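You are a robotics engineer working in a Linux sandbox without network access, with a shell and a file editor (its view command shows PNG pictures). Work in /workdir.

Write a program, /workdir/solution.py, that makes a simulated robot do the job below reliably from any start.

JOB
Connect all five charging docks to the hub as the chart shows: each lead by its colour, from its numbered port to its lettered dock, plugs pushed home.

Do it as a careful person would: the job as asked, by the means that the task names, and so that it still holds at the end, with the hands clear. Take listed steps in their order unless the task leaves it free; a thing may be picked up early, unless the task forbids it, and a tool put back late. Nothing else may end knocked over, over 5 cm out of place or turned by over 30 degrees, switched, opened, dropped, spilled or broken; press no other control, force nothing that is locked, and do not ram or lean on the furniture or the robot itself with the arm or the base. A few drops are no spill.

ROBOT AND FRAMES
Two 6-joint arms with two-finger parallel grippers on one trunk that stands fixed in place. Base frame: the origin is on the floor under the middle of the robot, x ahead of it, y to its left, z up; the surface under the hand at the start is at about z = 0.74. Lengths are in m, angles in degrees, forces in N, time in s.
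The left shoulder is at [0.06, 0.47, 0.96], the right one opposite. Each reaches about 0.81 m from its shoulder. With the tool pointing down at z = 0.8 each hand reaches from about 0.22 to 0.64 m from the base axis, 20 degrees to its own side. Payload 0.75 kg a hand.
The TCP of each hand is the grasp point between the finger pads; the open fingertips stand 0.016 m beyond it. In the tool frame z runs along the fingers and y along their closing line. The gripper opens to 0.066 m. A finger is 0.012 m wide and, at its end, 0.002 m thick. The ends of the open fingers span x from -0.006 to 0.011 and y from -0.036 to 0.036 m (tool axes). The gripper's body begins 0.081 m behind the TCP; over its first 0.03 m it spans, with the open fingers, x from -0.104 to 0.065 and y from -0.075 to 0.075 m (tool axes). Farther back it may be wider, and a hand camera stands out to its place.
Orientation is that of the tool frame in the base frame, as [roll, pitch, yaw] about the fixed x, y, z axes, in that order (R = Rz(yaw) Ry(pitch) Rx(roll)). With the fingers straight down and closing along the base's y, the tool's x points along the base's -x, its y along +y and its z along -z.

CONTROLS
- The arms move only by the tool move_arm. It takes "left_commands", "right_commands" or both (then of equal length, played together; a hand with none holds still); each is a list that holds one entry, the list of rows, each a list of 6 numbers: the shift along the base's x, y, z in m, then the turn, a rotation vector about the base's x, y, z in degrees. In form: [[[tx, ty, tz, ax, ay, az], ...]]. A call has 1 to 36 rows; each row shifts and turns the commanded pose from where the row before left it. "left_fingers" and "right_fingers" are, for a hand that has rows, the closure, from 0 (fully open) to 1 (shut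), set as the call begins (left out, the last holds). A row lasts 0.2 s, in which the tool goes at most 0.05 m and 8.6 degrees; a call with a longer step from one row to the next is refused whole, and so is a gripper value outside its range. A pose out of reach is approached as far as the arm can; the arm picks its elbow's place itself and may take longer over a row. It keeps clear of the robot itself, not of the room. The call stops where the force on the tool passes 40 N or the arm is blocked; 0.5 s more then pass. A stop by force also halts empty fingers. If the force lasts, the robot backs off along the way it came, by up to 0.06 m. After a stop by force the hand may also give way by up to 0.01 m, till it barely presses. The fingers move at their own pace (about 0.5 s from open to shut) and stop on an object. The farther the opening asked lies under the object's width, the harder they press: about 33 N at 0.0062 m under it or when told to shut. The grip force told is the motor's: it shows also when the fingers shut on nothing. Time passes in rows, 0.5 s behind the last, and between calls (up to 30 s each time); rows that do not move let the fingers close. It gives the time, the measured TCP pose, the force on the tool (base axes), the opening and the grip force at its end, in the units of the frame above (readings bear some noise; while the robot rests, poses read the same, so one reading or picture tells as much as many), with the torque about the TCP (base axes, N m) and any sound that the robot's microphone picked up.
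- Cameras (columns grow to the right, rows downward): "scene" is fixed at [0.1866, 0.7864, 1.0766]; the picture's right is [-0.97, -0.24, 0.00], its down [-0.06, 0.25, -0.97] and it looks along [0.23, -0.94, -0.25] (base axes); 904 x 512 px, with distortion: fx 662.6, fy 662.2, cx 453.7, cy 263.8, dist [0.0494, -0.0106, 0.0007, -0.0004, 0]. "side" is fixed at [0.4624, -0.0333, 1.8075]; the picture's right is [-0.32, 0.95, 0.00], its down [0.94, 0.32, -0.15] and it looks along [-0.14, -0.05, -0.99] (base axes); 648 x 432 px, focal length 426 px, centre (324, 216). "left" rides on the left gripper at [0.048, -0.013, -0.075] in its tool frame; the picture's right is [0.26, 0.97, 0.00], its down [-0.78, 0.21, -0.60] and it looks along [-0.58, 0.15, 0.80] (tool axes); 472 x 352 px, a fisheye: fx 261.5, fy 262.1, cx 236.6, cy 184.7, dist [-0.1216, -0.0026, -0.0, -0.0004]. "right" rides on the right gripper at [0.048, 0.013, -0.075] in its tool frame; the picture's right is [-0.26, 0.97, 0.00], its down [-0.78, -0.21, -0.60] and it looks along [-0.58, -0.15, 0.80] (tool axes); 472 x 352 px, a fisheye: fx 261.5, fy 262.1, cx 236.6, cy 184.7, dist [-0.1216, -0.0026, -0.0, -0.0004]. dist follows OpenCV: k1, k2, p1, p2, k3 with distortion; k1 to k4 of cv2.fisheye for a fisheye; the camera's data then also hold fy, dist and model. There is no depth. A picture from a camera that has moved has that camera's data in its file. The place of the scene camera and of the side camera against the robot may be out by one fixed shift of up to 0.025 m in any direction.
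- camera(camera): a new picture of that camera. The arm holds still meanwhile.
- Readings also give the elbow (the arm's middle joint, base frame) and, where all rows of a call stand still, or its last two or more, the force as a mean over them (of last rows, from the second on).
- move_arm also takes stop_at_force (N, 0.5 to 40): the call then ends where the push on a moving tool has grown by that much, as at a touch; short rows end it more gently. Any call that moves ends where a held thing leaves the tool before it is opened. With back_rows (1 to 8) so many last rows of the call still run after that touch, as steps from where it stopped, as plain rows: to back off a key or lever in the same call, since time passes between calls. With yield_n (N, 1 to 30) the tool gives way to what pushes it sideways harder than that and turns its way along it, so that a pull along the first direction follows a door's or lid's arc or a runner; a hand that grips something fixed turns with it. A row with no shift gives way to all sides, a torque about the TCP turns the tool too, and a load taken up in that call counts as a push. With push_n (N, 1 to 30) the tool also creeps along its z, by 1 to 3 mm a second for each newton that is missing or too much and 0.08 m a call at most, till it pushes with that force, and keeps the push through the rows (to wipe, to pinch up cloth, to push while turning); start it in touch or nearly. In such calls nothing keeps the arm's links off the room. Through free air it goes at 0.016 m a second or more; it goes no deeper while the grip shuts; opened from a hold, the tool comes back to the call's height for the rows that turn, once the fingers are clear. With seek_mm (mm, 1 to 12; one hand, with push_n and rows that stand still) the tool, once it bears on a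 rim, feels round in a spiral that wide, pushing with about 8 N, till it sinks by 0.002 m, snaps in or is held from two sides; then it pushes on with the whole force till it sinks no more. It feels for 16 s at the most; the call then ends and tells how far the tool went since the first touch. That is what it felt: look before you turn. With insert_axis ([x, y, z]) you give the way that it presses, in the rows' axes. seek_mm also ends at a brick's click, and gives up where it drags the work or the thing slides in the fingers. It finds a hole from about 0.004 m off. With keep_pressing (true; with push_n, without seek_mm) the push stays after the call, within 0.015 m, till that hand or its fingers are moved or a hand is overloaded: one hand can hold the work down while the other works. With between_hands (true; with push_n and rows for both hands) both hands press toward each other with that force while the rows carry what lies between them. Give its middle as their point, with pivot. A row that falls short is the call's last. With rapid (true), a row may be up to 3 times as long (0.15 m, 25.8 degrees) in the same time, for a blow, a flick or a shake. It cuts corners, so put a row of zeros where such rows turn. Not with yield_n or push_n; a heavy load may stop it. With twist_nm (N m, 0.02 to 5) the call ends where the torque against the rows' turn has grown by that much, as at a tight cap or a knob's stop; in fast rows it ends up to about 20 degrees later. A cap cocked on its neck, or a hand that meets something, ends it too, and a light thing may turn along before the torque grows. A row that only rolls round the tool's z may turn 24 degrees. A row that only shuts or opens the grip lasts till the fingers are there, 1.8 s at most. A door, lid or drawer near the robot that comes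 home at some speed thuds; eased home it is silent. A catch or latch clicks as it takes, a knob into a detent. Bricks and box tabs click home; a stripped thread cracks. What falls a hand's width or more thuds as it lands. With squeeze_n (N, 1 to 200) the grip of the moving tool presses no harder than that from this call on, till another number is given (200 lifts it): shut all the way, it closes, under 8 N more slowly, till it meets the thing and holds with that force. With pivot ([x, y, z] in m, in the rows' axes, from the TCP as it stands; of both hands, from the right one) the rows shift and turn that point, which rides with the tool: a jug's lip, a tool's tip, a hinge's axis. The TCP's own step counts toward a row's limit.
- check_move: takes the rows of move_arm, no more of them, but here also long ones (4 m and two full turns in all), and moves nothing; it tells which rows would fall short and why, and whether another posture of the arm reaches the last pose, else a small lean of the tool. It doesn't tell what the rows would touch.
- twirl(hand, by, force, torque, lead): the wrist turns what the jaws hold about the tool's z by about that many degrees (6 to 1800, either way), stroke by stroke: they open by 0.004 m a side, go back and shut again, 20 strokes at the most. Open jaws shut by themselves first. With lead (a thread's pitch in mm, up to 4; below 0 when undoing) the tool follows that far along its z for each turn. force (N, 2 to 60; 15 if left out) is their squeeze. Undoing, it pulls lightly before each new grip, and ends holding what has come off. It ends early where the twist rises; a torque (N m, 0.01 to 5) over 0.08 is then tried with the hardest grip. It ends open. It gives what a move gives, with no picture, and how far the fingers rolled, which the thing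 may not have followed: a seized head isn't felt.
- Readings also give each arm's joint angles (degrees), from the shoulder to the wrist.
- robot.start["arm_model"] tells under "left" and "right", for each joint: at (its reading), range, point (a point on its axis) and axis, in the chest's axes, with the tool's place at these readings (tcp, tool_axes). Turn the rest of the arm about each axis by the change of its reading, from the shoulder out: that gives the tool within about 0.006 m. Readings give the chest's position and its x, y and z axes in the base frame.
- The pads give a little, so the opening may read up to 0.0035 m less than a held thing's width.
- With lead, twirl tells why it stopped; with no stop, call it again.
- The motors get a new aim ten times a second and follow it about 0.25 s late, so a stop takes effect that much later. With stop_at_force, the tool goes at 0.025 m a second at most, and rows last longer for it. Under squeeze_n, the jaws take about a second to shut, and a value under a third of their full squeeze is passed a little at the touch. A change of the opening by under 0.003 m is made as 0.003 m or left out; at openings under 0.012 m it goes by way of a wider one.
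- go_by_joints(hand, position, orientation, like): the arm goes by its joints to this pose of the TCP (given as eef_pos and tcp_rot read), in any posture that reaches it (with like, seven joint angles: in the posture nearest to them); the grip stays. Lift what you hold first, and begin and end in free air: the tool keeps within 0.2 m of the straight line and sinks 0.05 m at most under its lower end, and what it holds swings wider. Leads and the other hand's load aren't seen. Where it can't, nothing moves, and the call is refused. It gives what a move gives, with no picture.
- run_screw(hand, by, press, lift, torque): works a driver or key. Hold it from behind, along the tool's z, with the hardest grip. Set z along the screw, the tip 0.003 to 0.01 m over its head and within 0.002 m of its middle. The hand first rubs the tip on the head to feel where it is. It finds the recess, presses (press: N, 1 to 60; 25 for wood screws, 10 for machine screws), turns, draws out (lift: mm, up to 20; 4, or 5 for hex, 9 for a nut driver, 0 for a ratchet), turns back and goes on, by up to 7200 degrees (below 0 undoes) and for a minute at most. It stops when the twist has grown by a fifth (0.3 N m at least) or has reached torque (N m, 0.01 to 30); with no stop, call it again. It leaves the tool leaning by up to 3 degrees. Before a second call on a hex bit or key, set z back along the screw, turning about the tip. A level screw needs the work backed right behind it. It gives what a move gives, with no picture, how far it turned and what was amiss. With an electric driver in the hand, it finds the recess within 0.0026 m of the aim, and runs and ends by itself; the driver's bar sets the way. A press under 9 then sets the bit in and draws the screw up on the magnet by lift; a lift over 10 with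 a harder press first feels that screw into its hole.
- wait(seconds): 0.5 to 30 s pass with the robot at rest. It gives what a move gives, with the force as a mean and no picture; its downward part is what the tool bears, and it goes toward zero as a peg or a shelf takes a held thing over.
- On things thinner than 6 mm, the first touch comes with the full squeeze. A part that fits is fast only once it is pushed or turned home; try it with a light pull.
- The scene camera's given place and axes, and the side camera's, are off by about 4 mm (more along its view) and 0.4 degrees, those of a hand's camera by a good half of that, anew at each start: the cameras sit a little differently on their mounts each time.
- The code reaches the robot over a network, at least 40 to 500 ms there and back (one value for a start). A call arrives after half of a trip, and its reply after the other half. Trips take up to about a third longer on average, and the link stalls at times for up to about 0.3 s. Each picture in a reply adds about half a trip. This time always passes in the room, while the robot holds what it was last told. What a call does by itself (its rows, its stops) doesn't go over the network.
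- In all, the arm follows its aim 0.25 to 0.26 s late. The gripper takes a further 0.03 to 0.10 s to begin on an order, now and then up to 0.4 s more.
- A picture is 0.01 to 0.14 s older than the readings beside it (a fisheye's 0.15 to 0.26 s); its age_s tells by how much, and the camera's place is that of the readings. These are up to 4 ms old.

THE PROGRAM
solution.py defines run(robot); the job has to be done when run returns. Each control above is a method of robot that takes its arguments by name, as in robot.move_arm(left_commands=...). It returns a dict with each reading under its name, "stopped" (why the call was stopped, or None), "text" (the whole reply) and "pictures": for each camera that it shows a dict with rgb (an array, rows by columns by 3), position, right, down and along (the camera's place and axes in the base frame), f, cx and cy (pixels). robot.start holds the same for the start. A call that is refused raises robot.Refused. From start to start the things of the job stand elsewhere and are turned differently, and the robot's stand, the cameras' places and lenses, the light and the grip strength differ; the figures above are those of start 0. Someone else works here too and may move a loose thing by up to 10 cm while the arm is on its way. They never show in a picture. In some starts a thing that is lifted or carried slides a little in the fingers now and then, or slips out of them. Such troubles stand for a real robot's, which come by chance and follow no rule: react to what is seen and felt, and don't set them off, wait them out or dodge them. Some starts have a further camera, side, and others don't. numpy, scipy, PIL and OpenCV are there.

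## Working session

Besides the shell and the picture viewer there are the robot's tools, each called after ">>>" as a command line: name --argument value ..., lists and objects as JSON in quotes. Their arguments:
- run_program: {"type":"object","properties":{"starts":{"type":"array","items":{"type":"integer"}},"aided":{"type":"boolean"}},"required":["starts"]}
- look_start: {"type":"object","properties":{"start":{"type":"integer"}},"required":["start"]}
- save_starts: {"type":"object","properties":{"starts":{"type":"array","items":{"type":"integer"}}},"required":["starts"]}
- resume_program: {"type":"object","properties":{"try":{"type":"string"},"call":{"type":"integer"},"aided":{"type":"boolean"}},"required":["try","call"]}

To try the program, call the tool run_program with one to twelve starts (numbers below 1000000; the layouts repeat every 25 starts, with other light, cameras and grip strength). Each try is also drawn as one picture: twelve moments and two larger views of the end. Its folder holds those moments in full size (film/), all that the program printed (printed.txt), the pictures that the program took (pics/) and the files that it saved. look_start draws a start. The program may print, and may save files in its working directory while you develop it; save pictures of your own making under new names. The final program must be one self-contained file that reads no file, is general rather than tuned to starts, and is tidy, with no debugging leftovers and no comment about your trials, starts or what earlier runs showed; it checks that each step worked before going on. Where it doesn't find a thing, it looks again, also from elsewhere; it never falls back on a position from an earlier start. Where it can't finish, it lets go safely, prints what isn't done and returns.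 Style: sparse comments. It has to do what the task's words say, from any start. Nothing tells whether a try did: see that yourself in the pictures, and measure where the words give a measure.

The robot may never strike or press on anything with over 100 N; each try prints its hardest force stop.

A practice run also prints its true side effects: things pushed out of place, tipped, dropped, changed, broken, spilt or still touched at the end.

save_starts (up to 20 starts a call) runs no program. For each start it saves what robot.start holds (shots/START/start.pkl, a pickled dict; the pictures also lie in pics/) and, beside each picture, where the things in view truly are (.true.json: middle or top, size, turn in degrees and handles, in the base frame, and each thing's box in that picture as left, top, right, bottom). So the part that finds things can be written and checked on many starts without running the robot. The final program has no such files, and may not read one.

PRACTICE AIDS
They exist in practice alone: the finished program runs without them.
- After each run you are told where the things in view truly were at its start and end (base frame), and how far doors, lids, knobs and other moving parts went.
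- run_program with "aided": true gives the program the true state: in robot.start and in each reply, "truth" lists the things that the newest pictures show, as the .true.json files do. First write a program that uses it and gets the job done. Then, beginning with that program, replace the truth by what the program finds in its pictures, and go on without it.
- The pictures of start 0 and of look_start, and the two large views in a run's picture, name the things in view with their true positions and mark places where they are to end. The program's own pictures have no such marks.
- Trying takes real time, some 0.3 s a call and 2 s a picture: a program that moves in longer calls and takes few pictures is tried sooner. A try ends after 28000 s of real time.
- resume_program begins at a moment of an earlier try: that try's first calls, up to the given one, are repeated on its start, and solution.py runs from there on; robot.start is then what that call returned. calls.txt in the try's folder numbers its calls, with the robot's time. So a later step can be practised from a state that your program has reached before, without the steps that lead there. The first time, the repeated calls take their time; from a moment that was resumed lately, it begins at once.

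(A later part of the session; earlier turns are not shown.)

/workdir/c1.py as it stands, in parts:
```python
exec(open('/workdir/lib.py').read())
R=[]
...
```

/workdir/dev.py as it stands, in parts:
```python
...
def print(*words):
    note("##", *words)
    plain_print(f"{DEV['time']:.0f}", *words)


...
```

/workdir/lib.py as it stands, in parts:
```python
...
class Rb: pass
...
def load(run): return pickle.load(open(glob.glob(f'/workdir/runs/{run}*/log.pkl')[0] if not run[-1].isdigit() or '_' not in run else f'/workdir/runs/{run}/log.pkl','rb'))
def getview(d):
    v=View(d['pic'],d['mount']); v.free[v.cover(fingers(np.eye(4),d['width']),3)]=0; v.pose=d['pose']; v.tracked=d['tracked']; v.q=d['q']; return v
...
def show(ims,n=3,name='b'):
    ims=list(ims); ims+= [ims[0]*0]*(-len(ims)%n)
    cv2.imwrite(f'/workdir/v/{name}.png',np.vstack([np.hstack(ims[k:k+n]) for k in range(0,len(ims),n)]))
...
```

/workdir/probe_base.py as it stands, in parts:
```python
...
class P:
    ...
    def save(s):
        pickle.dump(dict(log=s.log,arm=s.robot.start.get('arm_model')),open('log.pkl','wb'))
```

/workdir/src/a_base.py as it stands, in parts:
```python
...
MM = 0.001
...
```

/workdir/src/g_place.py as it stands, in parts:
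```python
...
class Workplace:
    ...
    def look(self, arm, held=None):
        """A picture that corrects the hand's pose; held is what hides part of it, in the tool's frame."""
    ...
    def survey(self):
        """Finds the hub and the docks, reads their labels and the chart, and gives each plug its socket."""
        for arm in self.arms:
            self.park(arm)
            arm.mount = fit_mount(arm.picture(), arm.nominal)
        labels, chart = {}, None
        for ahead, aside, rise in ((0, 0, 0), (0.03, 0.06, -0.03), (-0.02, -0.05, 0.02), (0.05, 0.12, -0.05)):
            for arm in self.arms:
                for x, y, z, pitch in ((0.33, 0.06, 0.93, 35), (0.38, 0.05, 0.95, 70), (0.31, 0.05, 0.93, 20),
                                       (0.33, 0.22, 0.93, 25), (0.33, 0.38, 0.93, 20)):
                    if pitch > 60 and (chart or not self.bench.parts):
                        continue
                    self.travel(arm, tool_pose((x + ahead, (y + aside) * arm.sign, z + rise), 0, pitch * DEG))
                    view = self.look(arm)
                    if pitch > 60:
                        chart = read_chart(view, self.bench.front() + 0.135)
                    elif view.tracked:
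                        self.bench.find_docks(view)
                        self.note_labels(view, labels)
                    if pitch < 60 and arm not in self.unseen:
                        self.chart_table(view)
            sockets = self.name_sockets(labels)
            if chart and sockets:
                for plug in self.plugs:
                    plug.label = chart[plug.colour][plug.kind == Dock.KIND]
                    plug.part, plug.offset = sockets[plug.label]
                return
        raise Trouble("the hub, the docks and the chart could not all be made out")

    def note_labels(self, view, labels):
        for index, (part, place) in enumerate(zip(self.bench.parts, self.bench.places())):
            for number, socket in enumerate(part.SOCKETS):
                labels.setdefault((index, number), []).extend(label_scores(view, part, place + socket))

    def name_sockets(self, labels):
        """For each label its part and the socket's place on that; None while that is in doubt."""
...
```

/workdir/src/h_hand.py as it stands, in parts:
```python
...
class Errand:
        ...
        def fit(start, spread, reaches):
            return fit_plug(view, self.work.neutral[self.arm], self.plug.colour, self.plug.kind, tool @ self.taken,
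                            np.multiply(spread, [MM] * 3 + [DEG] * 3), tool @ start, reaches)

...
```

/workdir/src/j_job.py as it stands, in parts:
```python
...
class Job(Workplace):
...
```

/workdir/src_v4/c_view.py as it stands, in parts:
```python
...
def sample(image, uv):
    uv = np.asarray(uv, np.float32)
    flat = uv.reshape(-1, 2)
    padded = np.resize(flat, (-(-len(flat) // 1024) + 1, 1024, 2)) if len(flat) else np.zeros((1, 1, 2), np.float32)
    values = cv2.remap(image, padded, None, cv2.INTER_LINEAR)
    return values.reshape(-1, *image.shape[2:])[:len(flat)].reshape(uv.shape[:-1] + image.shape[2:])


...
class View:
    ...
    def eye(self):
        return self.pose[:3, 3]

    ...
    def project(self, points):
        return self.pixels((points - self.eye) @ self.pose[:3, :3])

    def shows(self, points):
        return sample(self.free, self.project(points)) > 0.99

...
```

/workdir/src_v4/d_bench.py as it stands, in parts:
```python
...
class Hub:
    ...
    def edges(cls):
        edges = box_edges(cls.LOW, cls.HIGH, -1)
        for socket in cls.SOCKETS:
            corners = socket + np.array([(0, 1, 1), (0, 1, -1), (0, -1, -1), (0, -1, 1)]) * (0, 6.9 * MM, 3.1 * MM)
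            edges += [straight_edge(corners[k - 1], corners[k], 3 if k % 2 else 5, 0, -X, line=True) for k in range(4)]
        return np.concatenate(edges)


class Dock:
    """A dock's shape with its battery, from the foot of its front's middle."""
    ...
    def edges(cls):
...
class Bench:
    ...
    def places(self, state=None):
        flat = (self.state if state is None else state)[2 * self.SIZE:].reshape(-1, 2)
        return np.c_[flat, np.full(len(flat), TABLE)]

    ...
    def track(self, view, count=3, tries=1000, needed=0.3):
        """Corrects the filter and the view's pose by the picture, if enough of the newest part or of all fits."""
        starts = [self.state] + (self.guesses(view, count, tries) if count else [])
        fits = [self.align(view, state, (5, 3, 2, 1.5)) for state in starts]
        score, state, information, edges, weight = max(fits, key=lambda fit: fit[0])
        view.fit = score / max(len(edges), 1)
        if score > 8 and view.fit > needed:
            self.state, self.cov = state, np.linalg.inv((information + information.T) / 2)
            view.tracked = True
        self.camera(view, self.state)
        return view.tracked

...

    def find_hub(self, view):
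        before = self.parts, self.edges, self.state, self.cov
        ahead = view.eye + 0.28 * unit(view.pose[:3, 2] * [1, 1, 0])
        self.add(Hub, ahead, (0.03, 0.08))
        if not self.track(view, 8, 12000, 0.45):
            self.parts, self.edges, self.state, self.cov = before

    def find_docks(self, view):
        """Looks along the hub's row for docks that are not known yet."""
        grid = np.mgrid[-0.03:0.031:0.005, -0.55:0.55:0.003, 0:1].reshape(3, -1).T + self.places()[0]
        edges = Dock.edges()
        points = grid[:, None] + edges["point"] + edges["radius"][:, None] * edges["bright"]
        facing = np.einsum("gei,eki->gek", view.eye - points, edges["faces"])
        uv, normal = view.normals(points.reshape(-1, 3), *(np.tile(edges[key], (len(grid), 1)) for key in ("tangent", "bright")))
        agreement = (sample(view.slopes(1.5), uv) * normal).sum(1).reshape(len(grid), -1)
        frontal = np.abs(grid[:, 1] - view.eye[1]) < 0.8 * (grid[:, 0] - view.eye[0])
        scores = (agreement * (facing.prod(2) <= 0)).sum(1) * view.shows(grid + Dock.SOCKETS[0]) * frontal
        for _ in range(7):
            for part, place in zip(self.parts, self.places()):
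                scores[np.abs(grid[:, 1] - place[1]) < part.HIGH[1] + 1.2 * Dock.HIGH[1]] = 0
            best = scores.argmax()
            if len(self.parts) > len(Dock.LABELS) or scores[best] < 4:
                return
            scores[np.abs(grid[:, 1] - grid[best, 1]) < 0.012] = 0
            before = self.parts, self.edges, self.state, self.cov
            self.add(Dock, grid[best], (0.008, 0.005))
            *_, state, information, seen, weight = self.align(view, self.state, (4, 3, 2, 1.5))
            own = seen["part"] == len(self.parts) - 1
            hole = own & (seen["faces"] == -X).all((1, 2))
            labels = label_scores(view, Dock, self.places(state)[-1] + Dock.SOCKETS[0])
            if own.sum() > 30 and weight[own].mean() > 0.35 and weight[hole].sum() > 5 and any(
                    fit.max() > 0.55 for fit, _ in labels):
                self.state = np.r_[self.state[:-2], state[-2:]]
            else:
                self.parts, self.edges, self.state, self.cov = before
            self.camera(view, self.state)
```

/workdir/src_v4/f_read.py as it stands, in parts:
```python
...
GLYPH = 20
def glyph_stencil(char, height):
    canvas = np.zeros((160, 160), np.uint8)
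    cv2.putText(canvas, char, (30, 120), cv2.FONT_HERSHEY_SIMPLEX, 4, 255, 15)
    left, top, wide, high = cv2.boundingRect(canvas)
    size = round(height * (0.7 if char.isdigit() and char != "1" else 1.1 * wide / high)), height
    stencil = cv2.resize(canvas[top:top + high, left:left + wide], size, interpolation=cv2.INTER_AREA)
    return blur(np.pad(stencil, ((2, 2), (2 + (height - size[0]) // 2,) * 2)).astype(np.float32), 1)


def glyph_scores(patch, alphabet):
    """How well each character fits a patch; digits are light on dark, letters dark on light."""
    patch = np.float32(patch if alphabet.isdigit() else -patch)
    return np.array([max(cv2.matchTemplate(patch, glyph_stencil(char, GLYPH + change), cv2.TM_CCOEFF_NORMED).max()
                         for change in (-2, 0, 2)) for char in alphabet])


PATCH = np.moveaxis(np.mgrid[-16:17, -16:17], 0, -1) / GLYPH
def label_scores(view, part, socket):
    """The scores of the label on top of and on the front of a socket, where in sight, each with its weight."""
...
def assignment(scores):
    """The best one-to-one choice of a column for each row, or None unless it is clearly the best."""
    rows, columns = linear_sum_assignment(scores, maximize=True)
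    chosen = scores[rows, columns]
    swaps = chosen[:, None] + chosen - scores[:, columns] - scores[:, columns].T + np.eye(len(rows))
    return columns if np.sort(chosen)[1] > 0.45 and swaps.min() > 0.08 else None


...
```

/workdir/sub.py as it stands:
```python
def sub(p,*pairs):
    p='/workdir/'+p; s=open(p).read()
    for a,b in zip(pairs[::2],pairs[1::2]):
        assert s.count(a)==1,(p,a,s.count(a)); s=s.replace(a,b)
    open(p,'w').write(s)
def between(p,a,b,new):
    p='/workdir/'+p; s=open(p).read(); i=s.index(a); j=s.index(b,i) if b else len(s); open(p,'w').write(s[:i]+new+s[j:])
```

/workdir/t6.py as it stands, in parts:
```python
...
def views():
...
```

View /workdir/v/b.png

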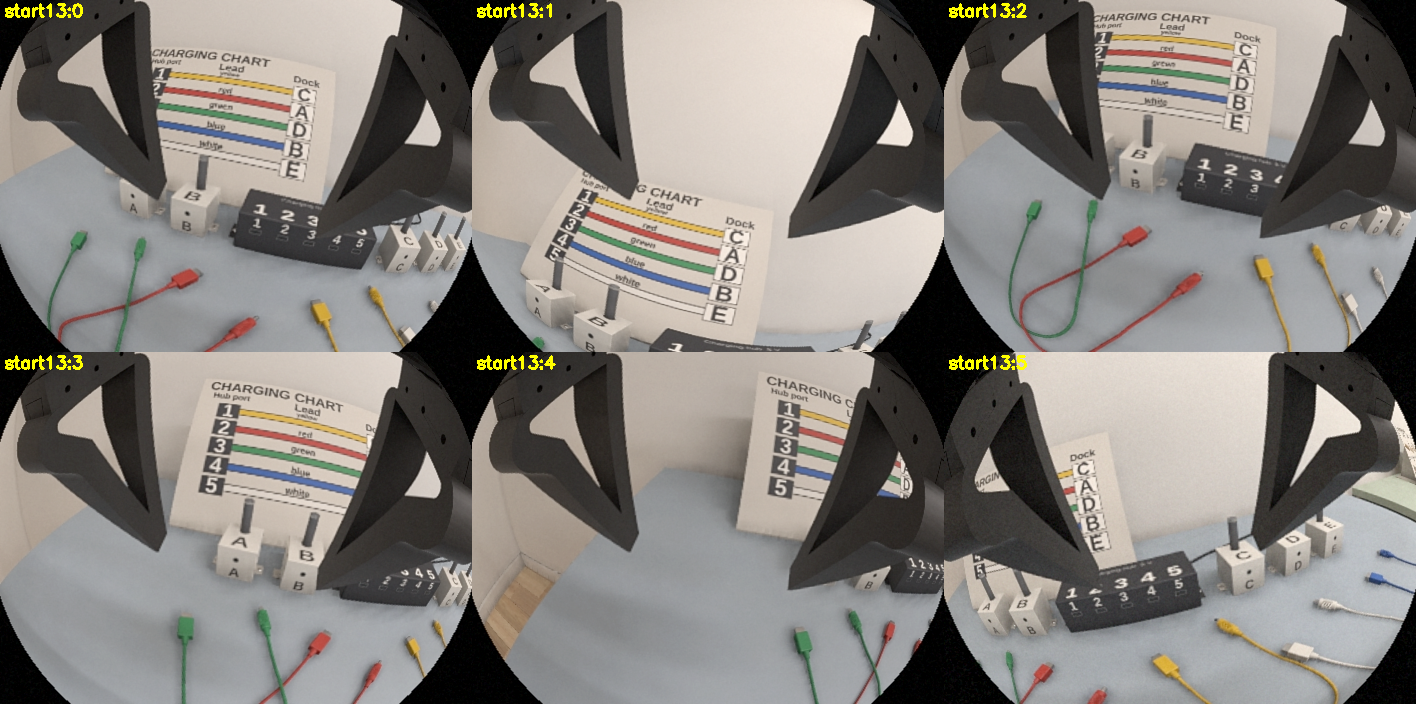

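```bash
cd /workdir; cat > d1.py <<'E'
exec(open('/workdir/lib.py').read())
D=load('019_start13'); ims=[]
for i in (5,6,7,8,14,15):
    d=D['views'][i]; print(i,(d['places'][3:,:2]*1000).ravel(),[(t['name'],t['centre']) for t in d['truth'] if 'batt' in t['name'] or 'dock' in t['name']])
    v=getview(d); im=cv2.resize(v.rgb[...,::-1],None,fx=2,fy=2,interpolation=cv2.INTER_CUBIC)
    pl=D['views'][-1]['places']
    for p in pl[3:]:
        for u in v.project(Dock.edges()['point']+p): cv2.circle(im,((u+.5)*2).astype(int),1,(255,0,255),-1)
    c=v.project(pl[4:5]+(0,0,.04))[0]*2; ims.append(np.ascontiguousarray(cv2.getRectSubPix(im,(440,300),tuple(map(float,c)))[::-1,::-1]))
show(ims,3)
E
python3 d1.py
```

```text
5 [] [('docked battery', [0.572, -0.175, 0.805])]
6 [ 517.4 -179.5  537.9 -267.5] [('docked battery', [0.572, -0.175, 0.805])]
7 [ 517.8 -179.2  537.5 -268.7] [('docked battery', [0.572, -0.175, 0.805])]
8 [ 518.6 -178.6  538.2 -267.8] [('docked battery', [0.572, -0.355, 0.805])]
14 [ 518.5 -178.6  538.2 -268.   519.  -359.2] [('docked battery', [0.572, -0.175, 0.805])]
15 [ 518.7 -178.7  538.6 -268.5  518.9 -358.6] [('docked battery', [0.572, -0.265, 0.805])][ WARN:0@0.431] global loadsave.cpp:1063 imwrite_ Unsupported depth image for selected encoder is fallbacked to CV_8U.
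```

View /workdir/v/b.png

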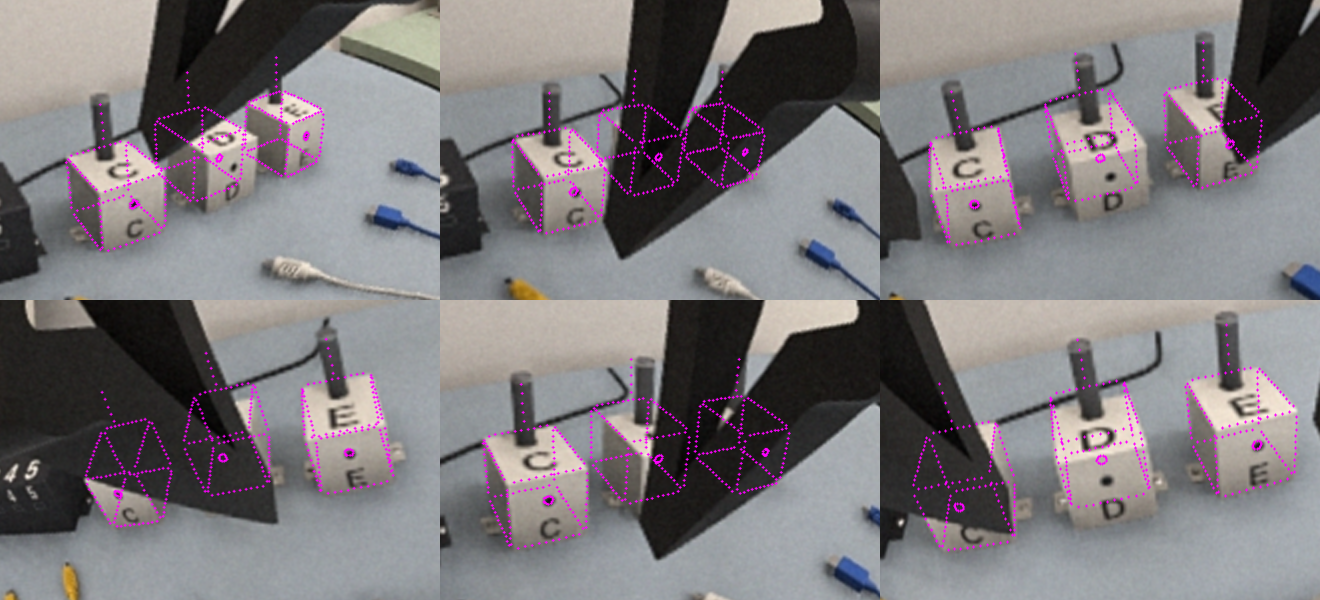

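```bash
cd /workdir; cat sv.py; ls runs/*/log.pkl | wc -l; ls -d runs/0{08,09,10,11,12,13,14,15,16}* 2>/dev/null | sed 's/runs.//' | tr '\n' ' '
```

```text
exec(open('/workdir/lib.py').read())
D=load(sys.argv[1]); idx=[int(i) for i in sys.argv[2].split(',')]; k=float(sys.argv[3]) if len(sys.argv)>3 else 1; n=int(sys.argv[4]) if len(sys.argv)>4 else 3
crop=[int(i) for i in sys.argv[5].split(',')] if len(sys.argv)>5 else None
show([draw(D['views'][i],k,crop,i) for i in idx],n)
46
008_start0 009_start0 010_start1 010_start2 011_start12 011_start17 011_start20 011_start3 011_start7 011_start9 012_start12 012_start3 013_start12 013_start3 014_start0 014_start10 014_start2 014_start3 015_start0 015_start10 015_start12 015_start2 015_start24 015_start3 015_start5 015_start9 016_start0 
```

```bash
cd /workdir; cat > e1.py <<'E'
from sub import *
sub('src/d_bench.py','''            if own.sum() > 30 and''','''            note("  dock", own.sum(), weight[own].mean() if own.any() else 0, weight[hole].sum(), max([fit.max() for fit, _ in labels] + [0]), self.places(state)[-1] - self.places(state)[0])  # dev
            if own.sum() > 30 and''')
E
python3 e1.py; cat > s2.py <<'E'
exec(open('/workdir/lib.py').read())
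NOTES=[]
def note(*a): NOTES.append(a)
def replay(run):
    D=load(run); rb=Rb(); rb.start=D['start']; job=Job(rb); views=[]; n=0
    for i,d in enumerate(D['views'][:34]):
        if i>8 and any(v is not None for v in [d['marks'] or None]): break
        arm=job.arms[d['side']=='right']; arm.mount=d['mount']; v=getview(d); v.tracked=False; v.arm=arm; arm.q=d['q']
        arm.view=lambda v=v: v
        job.look(arm)
        if v.tracked and d['pose'][2,2]<-0.55: job.bench.find_docks(v); views.append(v)
        if i>=8 and (i-8)%8==0:
            s=finish(job,views)
            if s: return i,job,s
    return None,job,None
def finish(job,views):
    if hasattr(job,'note_labels'):
        labels={}
        for v in views: job.note_labels(v,labels)
        return job.name_sockets(labels)
    return job.name_sockets(views)
runs=[f.split('/')[-2] for f in sorted(glob.glob('/workdir/runs/0[12]*/log.pkl'))][int(sys.argv[1])::2]; out=[]
for run in runs:
    NOTES.clear()
    try: i,job,s=replay(run)
    except Exception as e: print(run,'ERR',repr(e)[:80]); continue
    P=job.bench.places(); rel=(P[1:]-P[0])*1000; ys=np.array([165,255,-170,-260,-350])
    bad=[r[:2] for r in rel if abs(r[0])>3 or abs(r[1]-ys).min()>3]
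    ok=s and all(abs((P[s[l][0]]-P[0])[1]*1000-y)<4 for l,y in zip('BACDE',ys))
    if i!=8 or bad or not ok: print(run,'views',i,'docks',len(rel),'bad',bad,'named',bool(ok))
    out+=[(*n[1:5],n[5][0]*1000,abs(n[5][1]*1000-ys).min()) for n in NOTES if n[0]=='  dock']
np.save(f'/tmp/s2_{sys.argv[1]}.npy',out); print(len(runs),'runs')
E
(python3 s2.py 0 & python3 s2.py 1; wait); python3 - <<'E'
import numpy as np
np.set_printoptions(precision=2,suppress=True,linewidth=150)
A=np.vstack([np.load(f'/tmp/s2_{k}.npy') for k in (0,1)]); true=(abs(A[:,4])<7)&(A[:,5]<5); acc=(A[:,0]>30)&(A[:,1]>.35)&(A[:,2]>5)&(A[:,3]>.55)
print(len(A),'true acc',(true&acc).sum(),'true rej',(true&~acc).sum()); print(np.percentile(A[true&acc],[0,2,10,50,100],axis=0)); print('false acc'); print(A[~true&acc]); print('near'); print(A[~true&(A[:,1]>.3)&(A[:,2]>3)&(A[:,3]>.45)&~acc][:10])
E
```

```text
010_start1 ERR KeyError('start')
011_start12 ERR KeyError('views')
011_start20 ERR KeyError('views')
011_start7 ERR KeyError('views')
012_start12 views None docks 3 bad [] named False
013_start12 ERR KeyError('views')
014_start0 views None docks 2 bad [] named False
014_start2 views None docks 2 bad [] named False
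015_start0 views None docks 2 bad [] named False
015_start12 views None docks 3 bad [] named False
015_start24 views None docks 5 bad [] named False
015_start5 views None docks 4 bad [] named False
017_start0 views None docks 2 bad [] named False
017_start18 views None docks 5 bad [] named False
017_start5 views None docks 3 bad [] named False
018_start10 views None docks 2 bad [] named False
018_start2 views None docks 3 bad [] named False
018_start3 views None docks 4 bad [array([  -3. , -353.3])] named False
018_start7 views None docks 3 bad [] named False
019_start11 views None docks 3 bad [] named False
019_start14 views None docks 4 bad [] named False
21 runs
010_start2 ERR KeyError('start')
011_start17 ERR KeyError('views')
011_start3 ERR KeyError('views')
011_start9 ERR KeyError('views')
012_start3 views None docks 3 bad [array([  -2.2, -353.3])] named False
013_start3 ERR KeyError('views')
014_start10 views None docks 1 bad [] named False
014_start3 views None docks 4 bad [array([  -2.6, -353.4])] named False
015_start10 views None docks 2 bad [] named False
015_start2 views None docks 2 bad [] named False
015_start3 views None docks 4 bad [array([  -2.7, -353.4])] named False
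015_start9 views None docks 1 bad [array([   2.6, -173.2])] named False
017_start1 views None docks 4 bad [] named False
017_start4 views None docks 2 bad [] named False
017_start8 views None docks 3 bad [array([  -3.8, -355.1]), array([   3.4, -262.3])] named False
018_start11 views None docks 3 bad [] named False
018_start26 views None docks 1 bad [] named False
018_start6 views None docks 3 bad [] named False
018_start9 views None docks 1 bad [array([   2.9, -173.3])] named False
019_start13 views None docks 4 bad [] named False
019_start15 views None docks 4 bad [array([  -3.5, -350.7])] named False
21 runs
259 true acc 92 true rej 11
[[44.    0.48  8.34  0.76 -2.42  0.01]
 [61.3   0.5   8.95  0.8  -1.76  0.02]
 [64.    0.53  9.83  0.84 -1.24  0.06]
 [86.    0.62 10.65  0.88 -0.52  0.48]
 [86.    0.8  11.93  0.96  2.82  3.32]]
false acc
[]
near
[]
```

```bash
cd /workdir; sed -i "s/d\['pose'\]\[2,2\]<-0.55/d['pose'][2,2]<0/; s/0\[12\]\*\/log.pkl'))\]/0[12]*\/log.pkl')) if f.split('\/')[-2]>'014']/; s/abs(r\[0\])>3 or abs(r\[1\]-ys).min()>3/abs(r[0])>5 or abs(r[1]-ys).min()>5/" s2.py; cat > s3.py <<'E'
import numpy as np
np.set_printoptions(precision=2,suppress=True,linewidth=150)
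A=np.vstack([np.load(f'/tmp/s2_{k}.npy') for k in (0,1)]); true=(abs(A[:,4])<7)&(A[:,5]<6); acc=(A[:,0]>30)&(A[:,1]>.35)&(A[:,2]>5)&(A[:,3]>.55)
print(len(A),'true acc',(true&acc).sum(),'true rej',(true&~acc).sum()); print(np.percentile(A[true&acc],[0,2,10,50,100],axis=0)); print('false acc'); print(A[~true&acc]); print('near'); print(A[~true&(A[:,1]>.3)&(A[:,2]>3)&(A[:,3]>.45)&~acc][:10])
E
(python3 s2.py 0 & python3 s2.py 1; wait); python3 s3.py
```

```text
015_start0 views None docks 5 bad [] named False
015_start5 views None docks 5 bad [array([  20.5, -252.3])] named False
15 runs
019_start13 views None docks 5 bad [array([  20.2, -260.2])] named False
019_start15 views None docks 5 bad [] named False
15 runs
471 true acc 150 true rej 14
[[36.    0.5   8.58  0.75 -2.28  0.  ]
 [42.98  0.52  9.05  0.79 -1.72  0.02]
 [52.    0.56  9.96  0.83 -0.96  0.12]
 [71.    0.64 10.83  0.88 -0.28  0.83]
 [86.    0.83 11.82  0.96  1.63  3.52]]
false acc
[]
near
[[50.    0.32  3.5   0.72 24.16 18.97]
 [41.    0.34  3.07  0.74 23.78 13.99]
 [48.    0.36  3.26  0.72 22.69 17.46]
 [41.    0.38  3.32  0.71 24.71 20.01]
 [37.    0.42  3.64  0.72 23.33 20.49]
 [38.    0.38  3.27  0.72 23.39 22.01]]
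```

```bash
cd /workdir; cat > e1.py <<'E'
from sub import *
sub('src/d_bench.py','''                self.state = np.r_[self.state[:-2], state[-2:]]
''','''                self.state, self.cov = state, np.linalg.inv((information + information.T) / 2)
''','''    def find_hub(self, view):''','''    def drop(self, index):
        kept = np.delete(np.arange(len(self.state)), 2 * (self.SIZE + index) + np.arange(2))
        self.state, self.cov = self.state[kept], self.cov[np.ix_(kept, kept)]
        self.parts, self.edges = self.parts[:index] + self.parts[index + 1:], self.edges[self.edges["part"] != index]
        self.edges["part"] -= self.edges["part"] > index

    def find_hub(self, view):''')
sub('src/g_place.py','labels, chart = {}, None','views, chart = [], None','self.note_labels(view, labels)','views.append(view)','self.name_sockets(labels)','self.name_sockets(views)')
s=open('src/g_place.py').read(); a=s.index('    def note_labels(')
s=s[:a]+'''    def name_sockets(self, views):
        """For each label its part and the socket's place on that; None while that is in doubt.

        A dock whose label fits no letter is forgotten, so that it is looked for anew.
        """
        scores, sockets = {}, {}
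        for index, (part, place) in enumerate(zip(self.bench.parts, self.bench.places())):
            for number, socket in enumerate(part.SOCKETS):
                seen = [label for view in views for label in label_scores(view, part, place + socket)]
                weights = [rows * max(fit.max(), 0.01) ** 3 for fit, rows in seen]
                scores[index, number] = np.average([fit for fit, _ in seen], 0, weights) if seen else np.zeros(len(part.LABELS))
        note("labels", np.array([np.sort(s)[-2:] * 100 for s in scores.values()]).round().ravel())  # dev
        wrong = [index for (index, _), fit in scores.items() if self.bench.parts[index] is Dock and fit.max() < 0.62]
        for index in wrong[::-1]:
            self.bench.drop(index)
        if wrong or len(self.bench.parts) <= len(Dock.LABELS):
            return None
        for part in (Hub, Dock):
            keys = [key for key in scores if self.bench.parts[key[0]] is part]
            names = assignment(np.array([scores[key] for key in keys]))
            if names is None:
                return None
            sockets.update({part.LABELS[name]: (index, part.SOCKETS[number]) for (index, number), name in zip(keys, names)})
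        return sockets
'''
open('src/g_place.py','w').write(s)
sub('s2.py','''    out+=''','''    L=[n[1] for n in NOTES if n[0]=='labels'][0].reshape(-1,2); print(run[4:],'hub min',L[:5,1].min(),(L[:5,1]-L[:5,0]).min(),'dock',L[5:,1].min(),(L[5:,1]-L[5:,0]).min(),'err',np.abs(rel[:,0]).max().round(1),end=' | ')
    out+=''')
E
python3 e1.py; (python3 s2.py 0 >/tmp/a.txt & python3 s2.py 1 >/tmp/b.txt; wait); cat /tmp/a.txt /tmp/b.txt | sed 's/\.0 / /g; s/start//g; s/hub min/h/g; s/dock /d /g'; python3 s3.py | head -9
```

```text
0 h 81 4 d 85 6 err 0.4 | 2 h 84 6 d 83 9 err 0.5 | 015_0 views None docks 5 bad [] named False
0 h 75 1 d 82 7 err 0.5 | 12 h 82 5 d 83 7 err 0.3 | 24 h 82 5 d 82 9 err 1.8 | 5 h 85 5 d 85 7 err 1.2 | 0 h 82 5 d 83 5 err 0.5 | 18 h 80 3 d 82 7 err 0.7 | 5 h 84 6 d 86 9 err 0.3 | 10 h 81 4 d 83 5 err 0.6 | 2 h 83 5 d 83 9 err 0.4 | 3 h 80 2 d 79 6 err 1.3 | 7 h 77 1 d 84 8 err 1 | 11 h 84 6 d 86 8 err 0.4 | 14 h 82 3 d 83 8 err 1.2 | 15 runs
10 h 81 3 d 85 6 err 0.7 | 3 h 78 0 d 74 3 err 0.8 | 10 h 81 4 d 84 6 err 0.7 | 2 h 84 5 d 81 7 err 0.3 | 3 h 76 0 d 77 4 err 0.7 | 9 h 84 5 d 84 6 err 1 | 1 h 83 6 d 85 9 err 0.9 | 4 h 84 5 d 84 10 err 0.9 | 8 h 84 4 d 84 8 err 0.5 | 11 h 84 5 d 87 10 err 0.6 | 26 h 80 4 d 82 8 err 1.4 | 6 h 85 8 d 87 10 err 0.2 | 9 h 84 5 d 84 7 err 1.2 | 13 h 85 6 d 86 9 err 0.8 | 019_15 views None docks 5 bad [] named False
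15 h 79 3 d 83 7 err 0.8 | 15 runs
466 true acc 150 true rej 12
[[36.    0.5   8.58  0.75 -1.78  0.  ]
 [42.98  0.51  9.    0.79 -1.3   0.02]
 [52.    0.56  9.88  0.83 -0.96  0.14]
 [71.    0.64 10.82  0.88 -0.3   0.89]
 [86.    0.83 11.82  0.96  0.62  3.25]]
false acc
[]
near
```

```bash
cd /workdir; cat > s4.py <<'E'
exec(open('/workdir/lib.py').read())
runs=[f.split('/')[-2] for f in sorted(glob.glob('/workdir/runs/0[12]*/log.pkl')) if f.split('/')[-2]>'014']; S={}
for run in runs:
    D=load(run); P=D['views'][9]['places']; 
    if len(P)<6 or 'start13' in run: continue
    rel=(P-P[0])[:,1]*1000; S[run]=[]
    for d in D['views'][:9]:
        v=getview(d)
        if d['pose'][2,2]>0: continue
        for k,(part,p) in enumerate(zip([Hub]+[Dock]*5,P)):
            for n,s in enumerate(part.SOCKETS):
                ch='12345'[n] if k==0 else 'BACDE'[np.abs(rel[k]-np.array([165,255,-170,-260,-350])).argmin()]
                for f,((place,up,height),face) in enumerate(zip(part.LABEL_PLACES,(Z,-X))):
                    c=p+s+np.array(place)*MM; pts=c-height*MM*(PATCH[...,:1]*up+PATCH[...,1:]*Y); sight=v.eye-c; rows=height*MM*v.focal[0]*(sight@face)/(sight@sight)
                    if rows>6 and v.shows(pts[3:-3,5:-5]).all(): S[run].append((ch,f,rows,sample(v.grey,v.project(pts))))
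pickle.dump(S,open('/tmp/labels.pkl','wb'))
ims=[]
for f in (0,1):
  for ch in '12345ABCDE':
    L=[x[3] for r in S.values() for x in r if x[0]==ch and x[1]==f and x[2]>9] or [np.eye(33)]; m=np.mean([(l-l.mean())/l.std() for l in L],0); ims.append(cv2.resize(np.uint8(255*(m-m.min())/np.ptp(m)),None,fx=3,fy=3,interpolation=cv2.INTER_CUBIC))
for ch in '12345ABCDE':
    g=glyph_stencil(ch,GLYPH); c=np.zeros((33,33),np.float32); h,w=g.shape; c[16-h//2:16-h//2+h,16-w//2:16-w//2+w]=g; ims.append(cv2.resize(np.uint8(c),None,fx=3,fy=3,interpolation=cv2.INTER_CUBIC))
show(ims,10)
E
python3 s4.py; cat > s5.py <<'E'
exec(open('/workdir/lib.py').read())
import collections
S=pickle.load(open('/tmp/labels.pkl','rb')); W=collections.defaultdict(list)
for run,L in S.items():
    for al in ('12345','ABCDE'):
        sc=[]
        for ch in al:
            seen=[(glyph_scores(x[3],al),min(x[2],15)) for x in L if x[0]==ch]; sc.append(np.average([s for s,_ in seen],0,[w*max(s.max(),.01)**3 for s,w in seen]))
        sc=np.array(sc); d=np.diag(sc); sw=d[:,None]+d-sc-sc.T
        for i in range(5):
            W[al[i]].append(d[i])
            for j in range(i): W[al[j]+al[i]].append(sw[i,j])
print(*[f'{k}:{min(v):.2f}/{np.median(v):.2f}' for k,v in W.items() if len(k)==1 or min(v)<0.3])
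E
python3 s5.py
```

```text
1:0.78/0.84 2:0.81/0.89 12:0.22/0.34 3:0.79/0.83 13:0.13/0.19 23:0.14/0.24 4:0.87/0.89 14:0.18/0.23 34:0.27/0.35 5:0.81/0.87 35:0.17/0.21 A:0.83/0.92 B:0.78/0.85 C:0.86/0.88 D:0.15/0.88 AD:0.13/0.82 BD:-0.02/0.23 CD:0.07/0.32 E:0.56/0.84 DE:0.10/0.56
```

View /workdir/v/b.png

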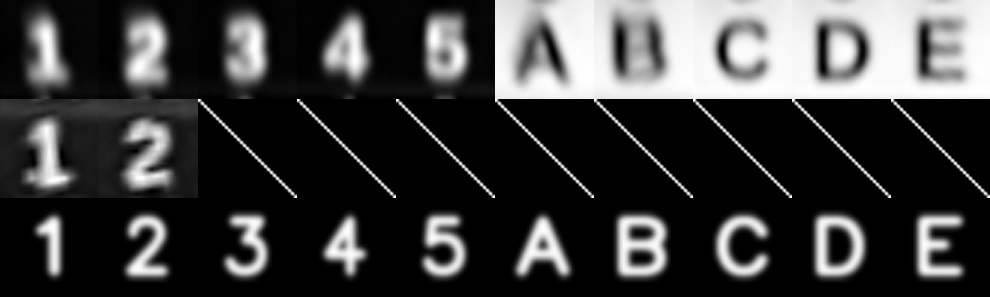

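```bash
cd /workdir; cat > e1.py <<'E'
from sub import *
sub('src/f_read.py','''    left, top, wide, high = cv2.boundingRect(canvas)
    size = round(height * (0.7 if char.isdigit() and char != "1" else 1.1 * wide / high)), height
''','''    left, top, wide, high = cv2.boundingRect(canvas)
    if char == "1":
        canvas[top + high - 15:top + high, left:left + 2 * wide - 16] = 255
        wide = 2 * wide - 16
    size = round(height * (0.7 if char.isdigit() else 1.1 * wide / high)), height
''','''    return columns if np.sort''','''    note("swaps", swaps.min(), np.unravel_index(swaps.argmin(), swaps.shape), np.sort(chosen)[1])  # dev
    return columns if np.sort''')
sub('s2.py','''    L=[n[1] for n in NOTES if n[0]=='labels'][0].reshape(-1,2); print(run[4:],'hub min',L[:5,1].min(),(L[:5,1]-L[:5,0]).min(),'dock',L[5:,1].min(),(L[5:,1]-L[5:,0]).min(),'err',np.abs(rel[:,0]).max().round(1),end=' | ')
''','''    print(run[9:],*[f'{n[1]:.2f}/{n[2][0]}{n[2][1]}' for n in NOTES if n[0]=='swaps'],end=' | ')
''')
E
python3 e1.py; python3 s5.py; (python3 s2.py 0 >/tmp/a.txt & python3 s2.py 1 >/tmp/b.txt; wait); cat /tmp/a.txt /tmp/b.txt
```

```text
1:0.88/0.93 2:0.81/0.89 12:0.23/0.34 3:0.79/0.83 13:0.18/0.24 23:0.14/0.24 4:0.87/0.89 34:0.27/0.35 5:0.82/0.87 35:0.17/0.21 A:0.83/0.92 B:0.78/0.85 C:0.86/0.88 D:0.15/0.88 AD:0.13/0.82 BD:-0.02/0.23 CD:0.07/0.32 E:0.56/0.84 DE:0.10/0.56
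0 0.24/24 0.22/03 | 2 0.19/24 0.22/03 | 015_start0 views None docks 5 bad [] named False
0 | 12 0.19/12 0.23/12 | 24 0.19/24 0.24/03 | 5 0.23/24 0.23/03 | 0 0.22/24 0.21/03 | 18 0.15/12 0.22/01 | 5 0.22/24 0.25/03 | 10 0.18/02 0.21/13 | 2 0.20/24 0.23/03 | 3 0.23/24 0.23/03 | 7 0.21/24 0.24/03 | 11 0.23/02 0.25/03 | 14 0.20/24 0.25/03 | 15 runs
10 0.17/12 0.22/13 | 3 0.20/12 0.18/03 | 10 0.19/12 0.22/13 | 2 0.20/24 0.23/03 | 3 0.18/12 0.20/03 | 9 0.22/24 0.23/03 | 1 0.19/24 0.26/03 | 4 0.21/24 0.25/03 | 8 0.23/24 0.25/30 | 11 0.22/21 0.25/03 | 26 0.18/24 0.23/03 | 6 0.25/42 0.25/30 | 9 0.21/24 0.24/03 | 13 0.24/24 0.24/03 | 019_start15 views None docks 5 bad [] named False
15 | 15 runs
```

```bash
cd /workdir; grep -A9 "FAULT socket" runs/019_start14/notes.txt | cut -c1-120; grep -B1 "gap white round" runs/019_start14/notes.txt | cut -c1-100 | tail -4; grep -h "gap white" runs/01[789]*/notes.txt | awk '{print $3,$5,$7}' | sort | tr '\n' ';' | sed 's/flat /f/g; s/round /r/g'
```

```text
## FAULT socket the white lead's round plug
      [view 47 call 170 t 231 right fit 0.70]
## the white lead's round plug has slipped from the fingers
      [view 48 call 172 t 233 right fit 0.69]
  gap white round share 0.21 colour 0.99 [-6.2 -1.  -0.1]
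      [view 49 call 174 t 234 right fit 0.67]
  gap white round share 0.04 colour 1.00 [-3.2 -0.1 -0. ]
      [view 50 call 176 t 237 right fit 0.67]
  gap white round share 0.15 colour 0.87 [-5.7  0.5 -0. ]
the red lead's flat plug 2 left 28 from [372. 126. 745.] 20 via None
      [view 117 call 436 t 583 right fit 0.61]
  gap white round share 0.00 colour 1.00 [-7.3 -0.1 -0. ]
      [view 118 call 438 t 585 right fit 0.61]
  gap white round share 0.14 colour 0.81 [-5.3  0.2 -0.1]
f0.58 1.00;f0.61 1.00;f0.63 1.00;f0.66 1.00;f0.67 1.00;f0.68 1.00;f0.69 1.00;f0.69 1.00;f0.71 1.00;f0.71 1.00;f0.73 1.00;f0.75 1.00;f0.76 1.00;f0.76 1.00;f0.77 1.00;f0.77 1.00;f0.77 1.00;f0.78 1.00;f0.79 1.00;f0.79 1.00;f0.80 1.00;f0.80 1.00;f0.80 1.00;f0.82 1.00;f0.82 1.00;f0.83 1.00;f0.83 1.00;f0.84 1.00;f0.84 1.00;f0.85 1.00;f0.86 1.00;f0.86 1.00;f0.86 1.00;f0.88 1.00;r0.00 1.00;r0.04 1.00;r0.14 0.81;r0.15 0.86;r0.15 0.87;r0.21 0.99;r0.46 0.96;r0.46 1.00;r0.47 1.00;r0.48 0.95;r0.48 0.95;r0.48 0.95;r0.48 1.00;r0.58 1.00;r0.60 1.00;r0.62 1.00;r0.63 1.00;r0.63 1.00;r0.64 1.00;r0.65 1.00;r0.65 1.00;r0.65 1.00;r0.66 1.00;r0.66 1.00;r0.67 1.00;r0.69 1.00;r0.69 1.00;r0.70 1.00;r0.70 1.00;r0.71 1.00;r0.72 1.00;r0.73 1.00;r0.73 1.00;r0.74 1.00;r0.75 1.00;r0.75 1.00;r0.75 1.00;r0.76 1.00;r0.76 1.00;r0.78 1.00;r0.79 1.00;r0.79 1.00;r0.80 1.00;r0.82 1.00;r0.95 1.00;
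```

```bash
cd /workdir; ls; wc -l src/*.py; cat build.py; cat fault.py; ls runs | tail -15
```

```text
a1.py
a2.py
a3.py
b1.py
b2.py
build.py
c1.py
cam.py
d1.py
dev.py
e1.py
e2.py
e3.py
e4.py
ev.py
exp_base.py
f1.py
f2.py
fault.py
ins.py
ins2.py
k1.py
kin.py
l1.py
l2.py
lg.sh
lib.py
m1.py
m2.py
m3.py
ov.py
p1.py
p2.py
p3.py
p4.py
p5.py
pics
poses004.pkl
poses004b.pkl
probe_base.py
q1.py
r1.py
runs
s1.py
s2.py
s3.py
s4.py
s5.py
shots
solution.py
src
src_v1
src_v2
src_v3
src_v4
start0
sub.py
sv.py
t1.py
t2.py
t3.py
t4.py
t5.py
t6.py
t7.py
t8.py
trk0.py
v
v1.py
v2.py
views011.pkl
w1.py
w2.py
x1.py
   145 src/a_base.py
   160 src/b_arm.py
   174 src/c_view.py
   249 src/d_bench.py
   215 src/e_plugs.py
    91 src/f_read.py
   262 src/g_place.py
   314 src/h_hand.py
   241 src/i_order.py
   181 src/j_job.py
  2032 total
import glob,sys
s=''.join(open(f).read() for f in sorted(glob.glob('/workdir/src/[a-z]_*.py')))
if 'final' in sys.argv: s=''.join(l for l in s.splitlines(True) if not l.rstrip().endswith('# dev'))
else: s+=open('/workdir/dev.py').read()
open('/workdir/solution.py','w').write(s); compile(s,'solution.py','exec'); print(len(s.splitlines()),'lines')


LIMIT = 1600
FAULTS = {}
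plain_cover, plain_inspect, plain_init = Workplace.cover, Errand.inspect, Job.__init__


def faulty_init(self, robot):
    plain_init(self, robot)
    dice = np.random.default_rng(int(robot.start["left_eef_pos"][0] * 1e4))
    for k, fault in zip(dice.permutation(10), ["tug", "tug", "socket", "carry"]):
        FAULTS[self.plugs[k]] = fault
    Tug.GRIPS = Tug.GRIPS[dice.integers(2):] + Tug.GRIPS[:1]


def faulty_cover(self, plug, lying):
    if FAULTS.get(plug) == "tug":
        del FAULTS[plug]
        return 99
    return plain_cover(self, plug, lying)


def faulty_inspect(self):
    fault, near = FAULTS.get(self.plug), np.linalg.norm(self.tip())
    if fault == "socket" and near < 0.016 or fault == "carry" and near < 0.035:
        del FAULTS[self.plug]
        print("FAULT", fault, self.plug)
        if fault == "carry":
            self.work.move(self.arm, shifted(self.bench.true(self.arm), (-0.06, 0.03 * self.arm.sign, 0.05)))
        self.arm.grip(0.03)
        self.arm.grip(0)
    plain_inspect(self)


Workplace.cover, Errand.inspect, Job.__init__ = faulty_cover, faulty_inspect, faulty_init
017_start4
017_start5
017_start8
018_start10
018_start11
018_start2
018_start26
018_start3
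018_start6
018_start7
018_start9
019_start11
019_start13
019_start14
019_start15
```

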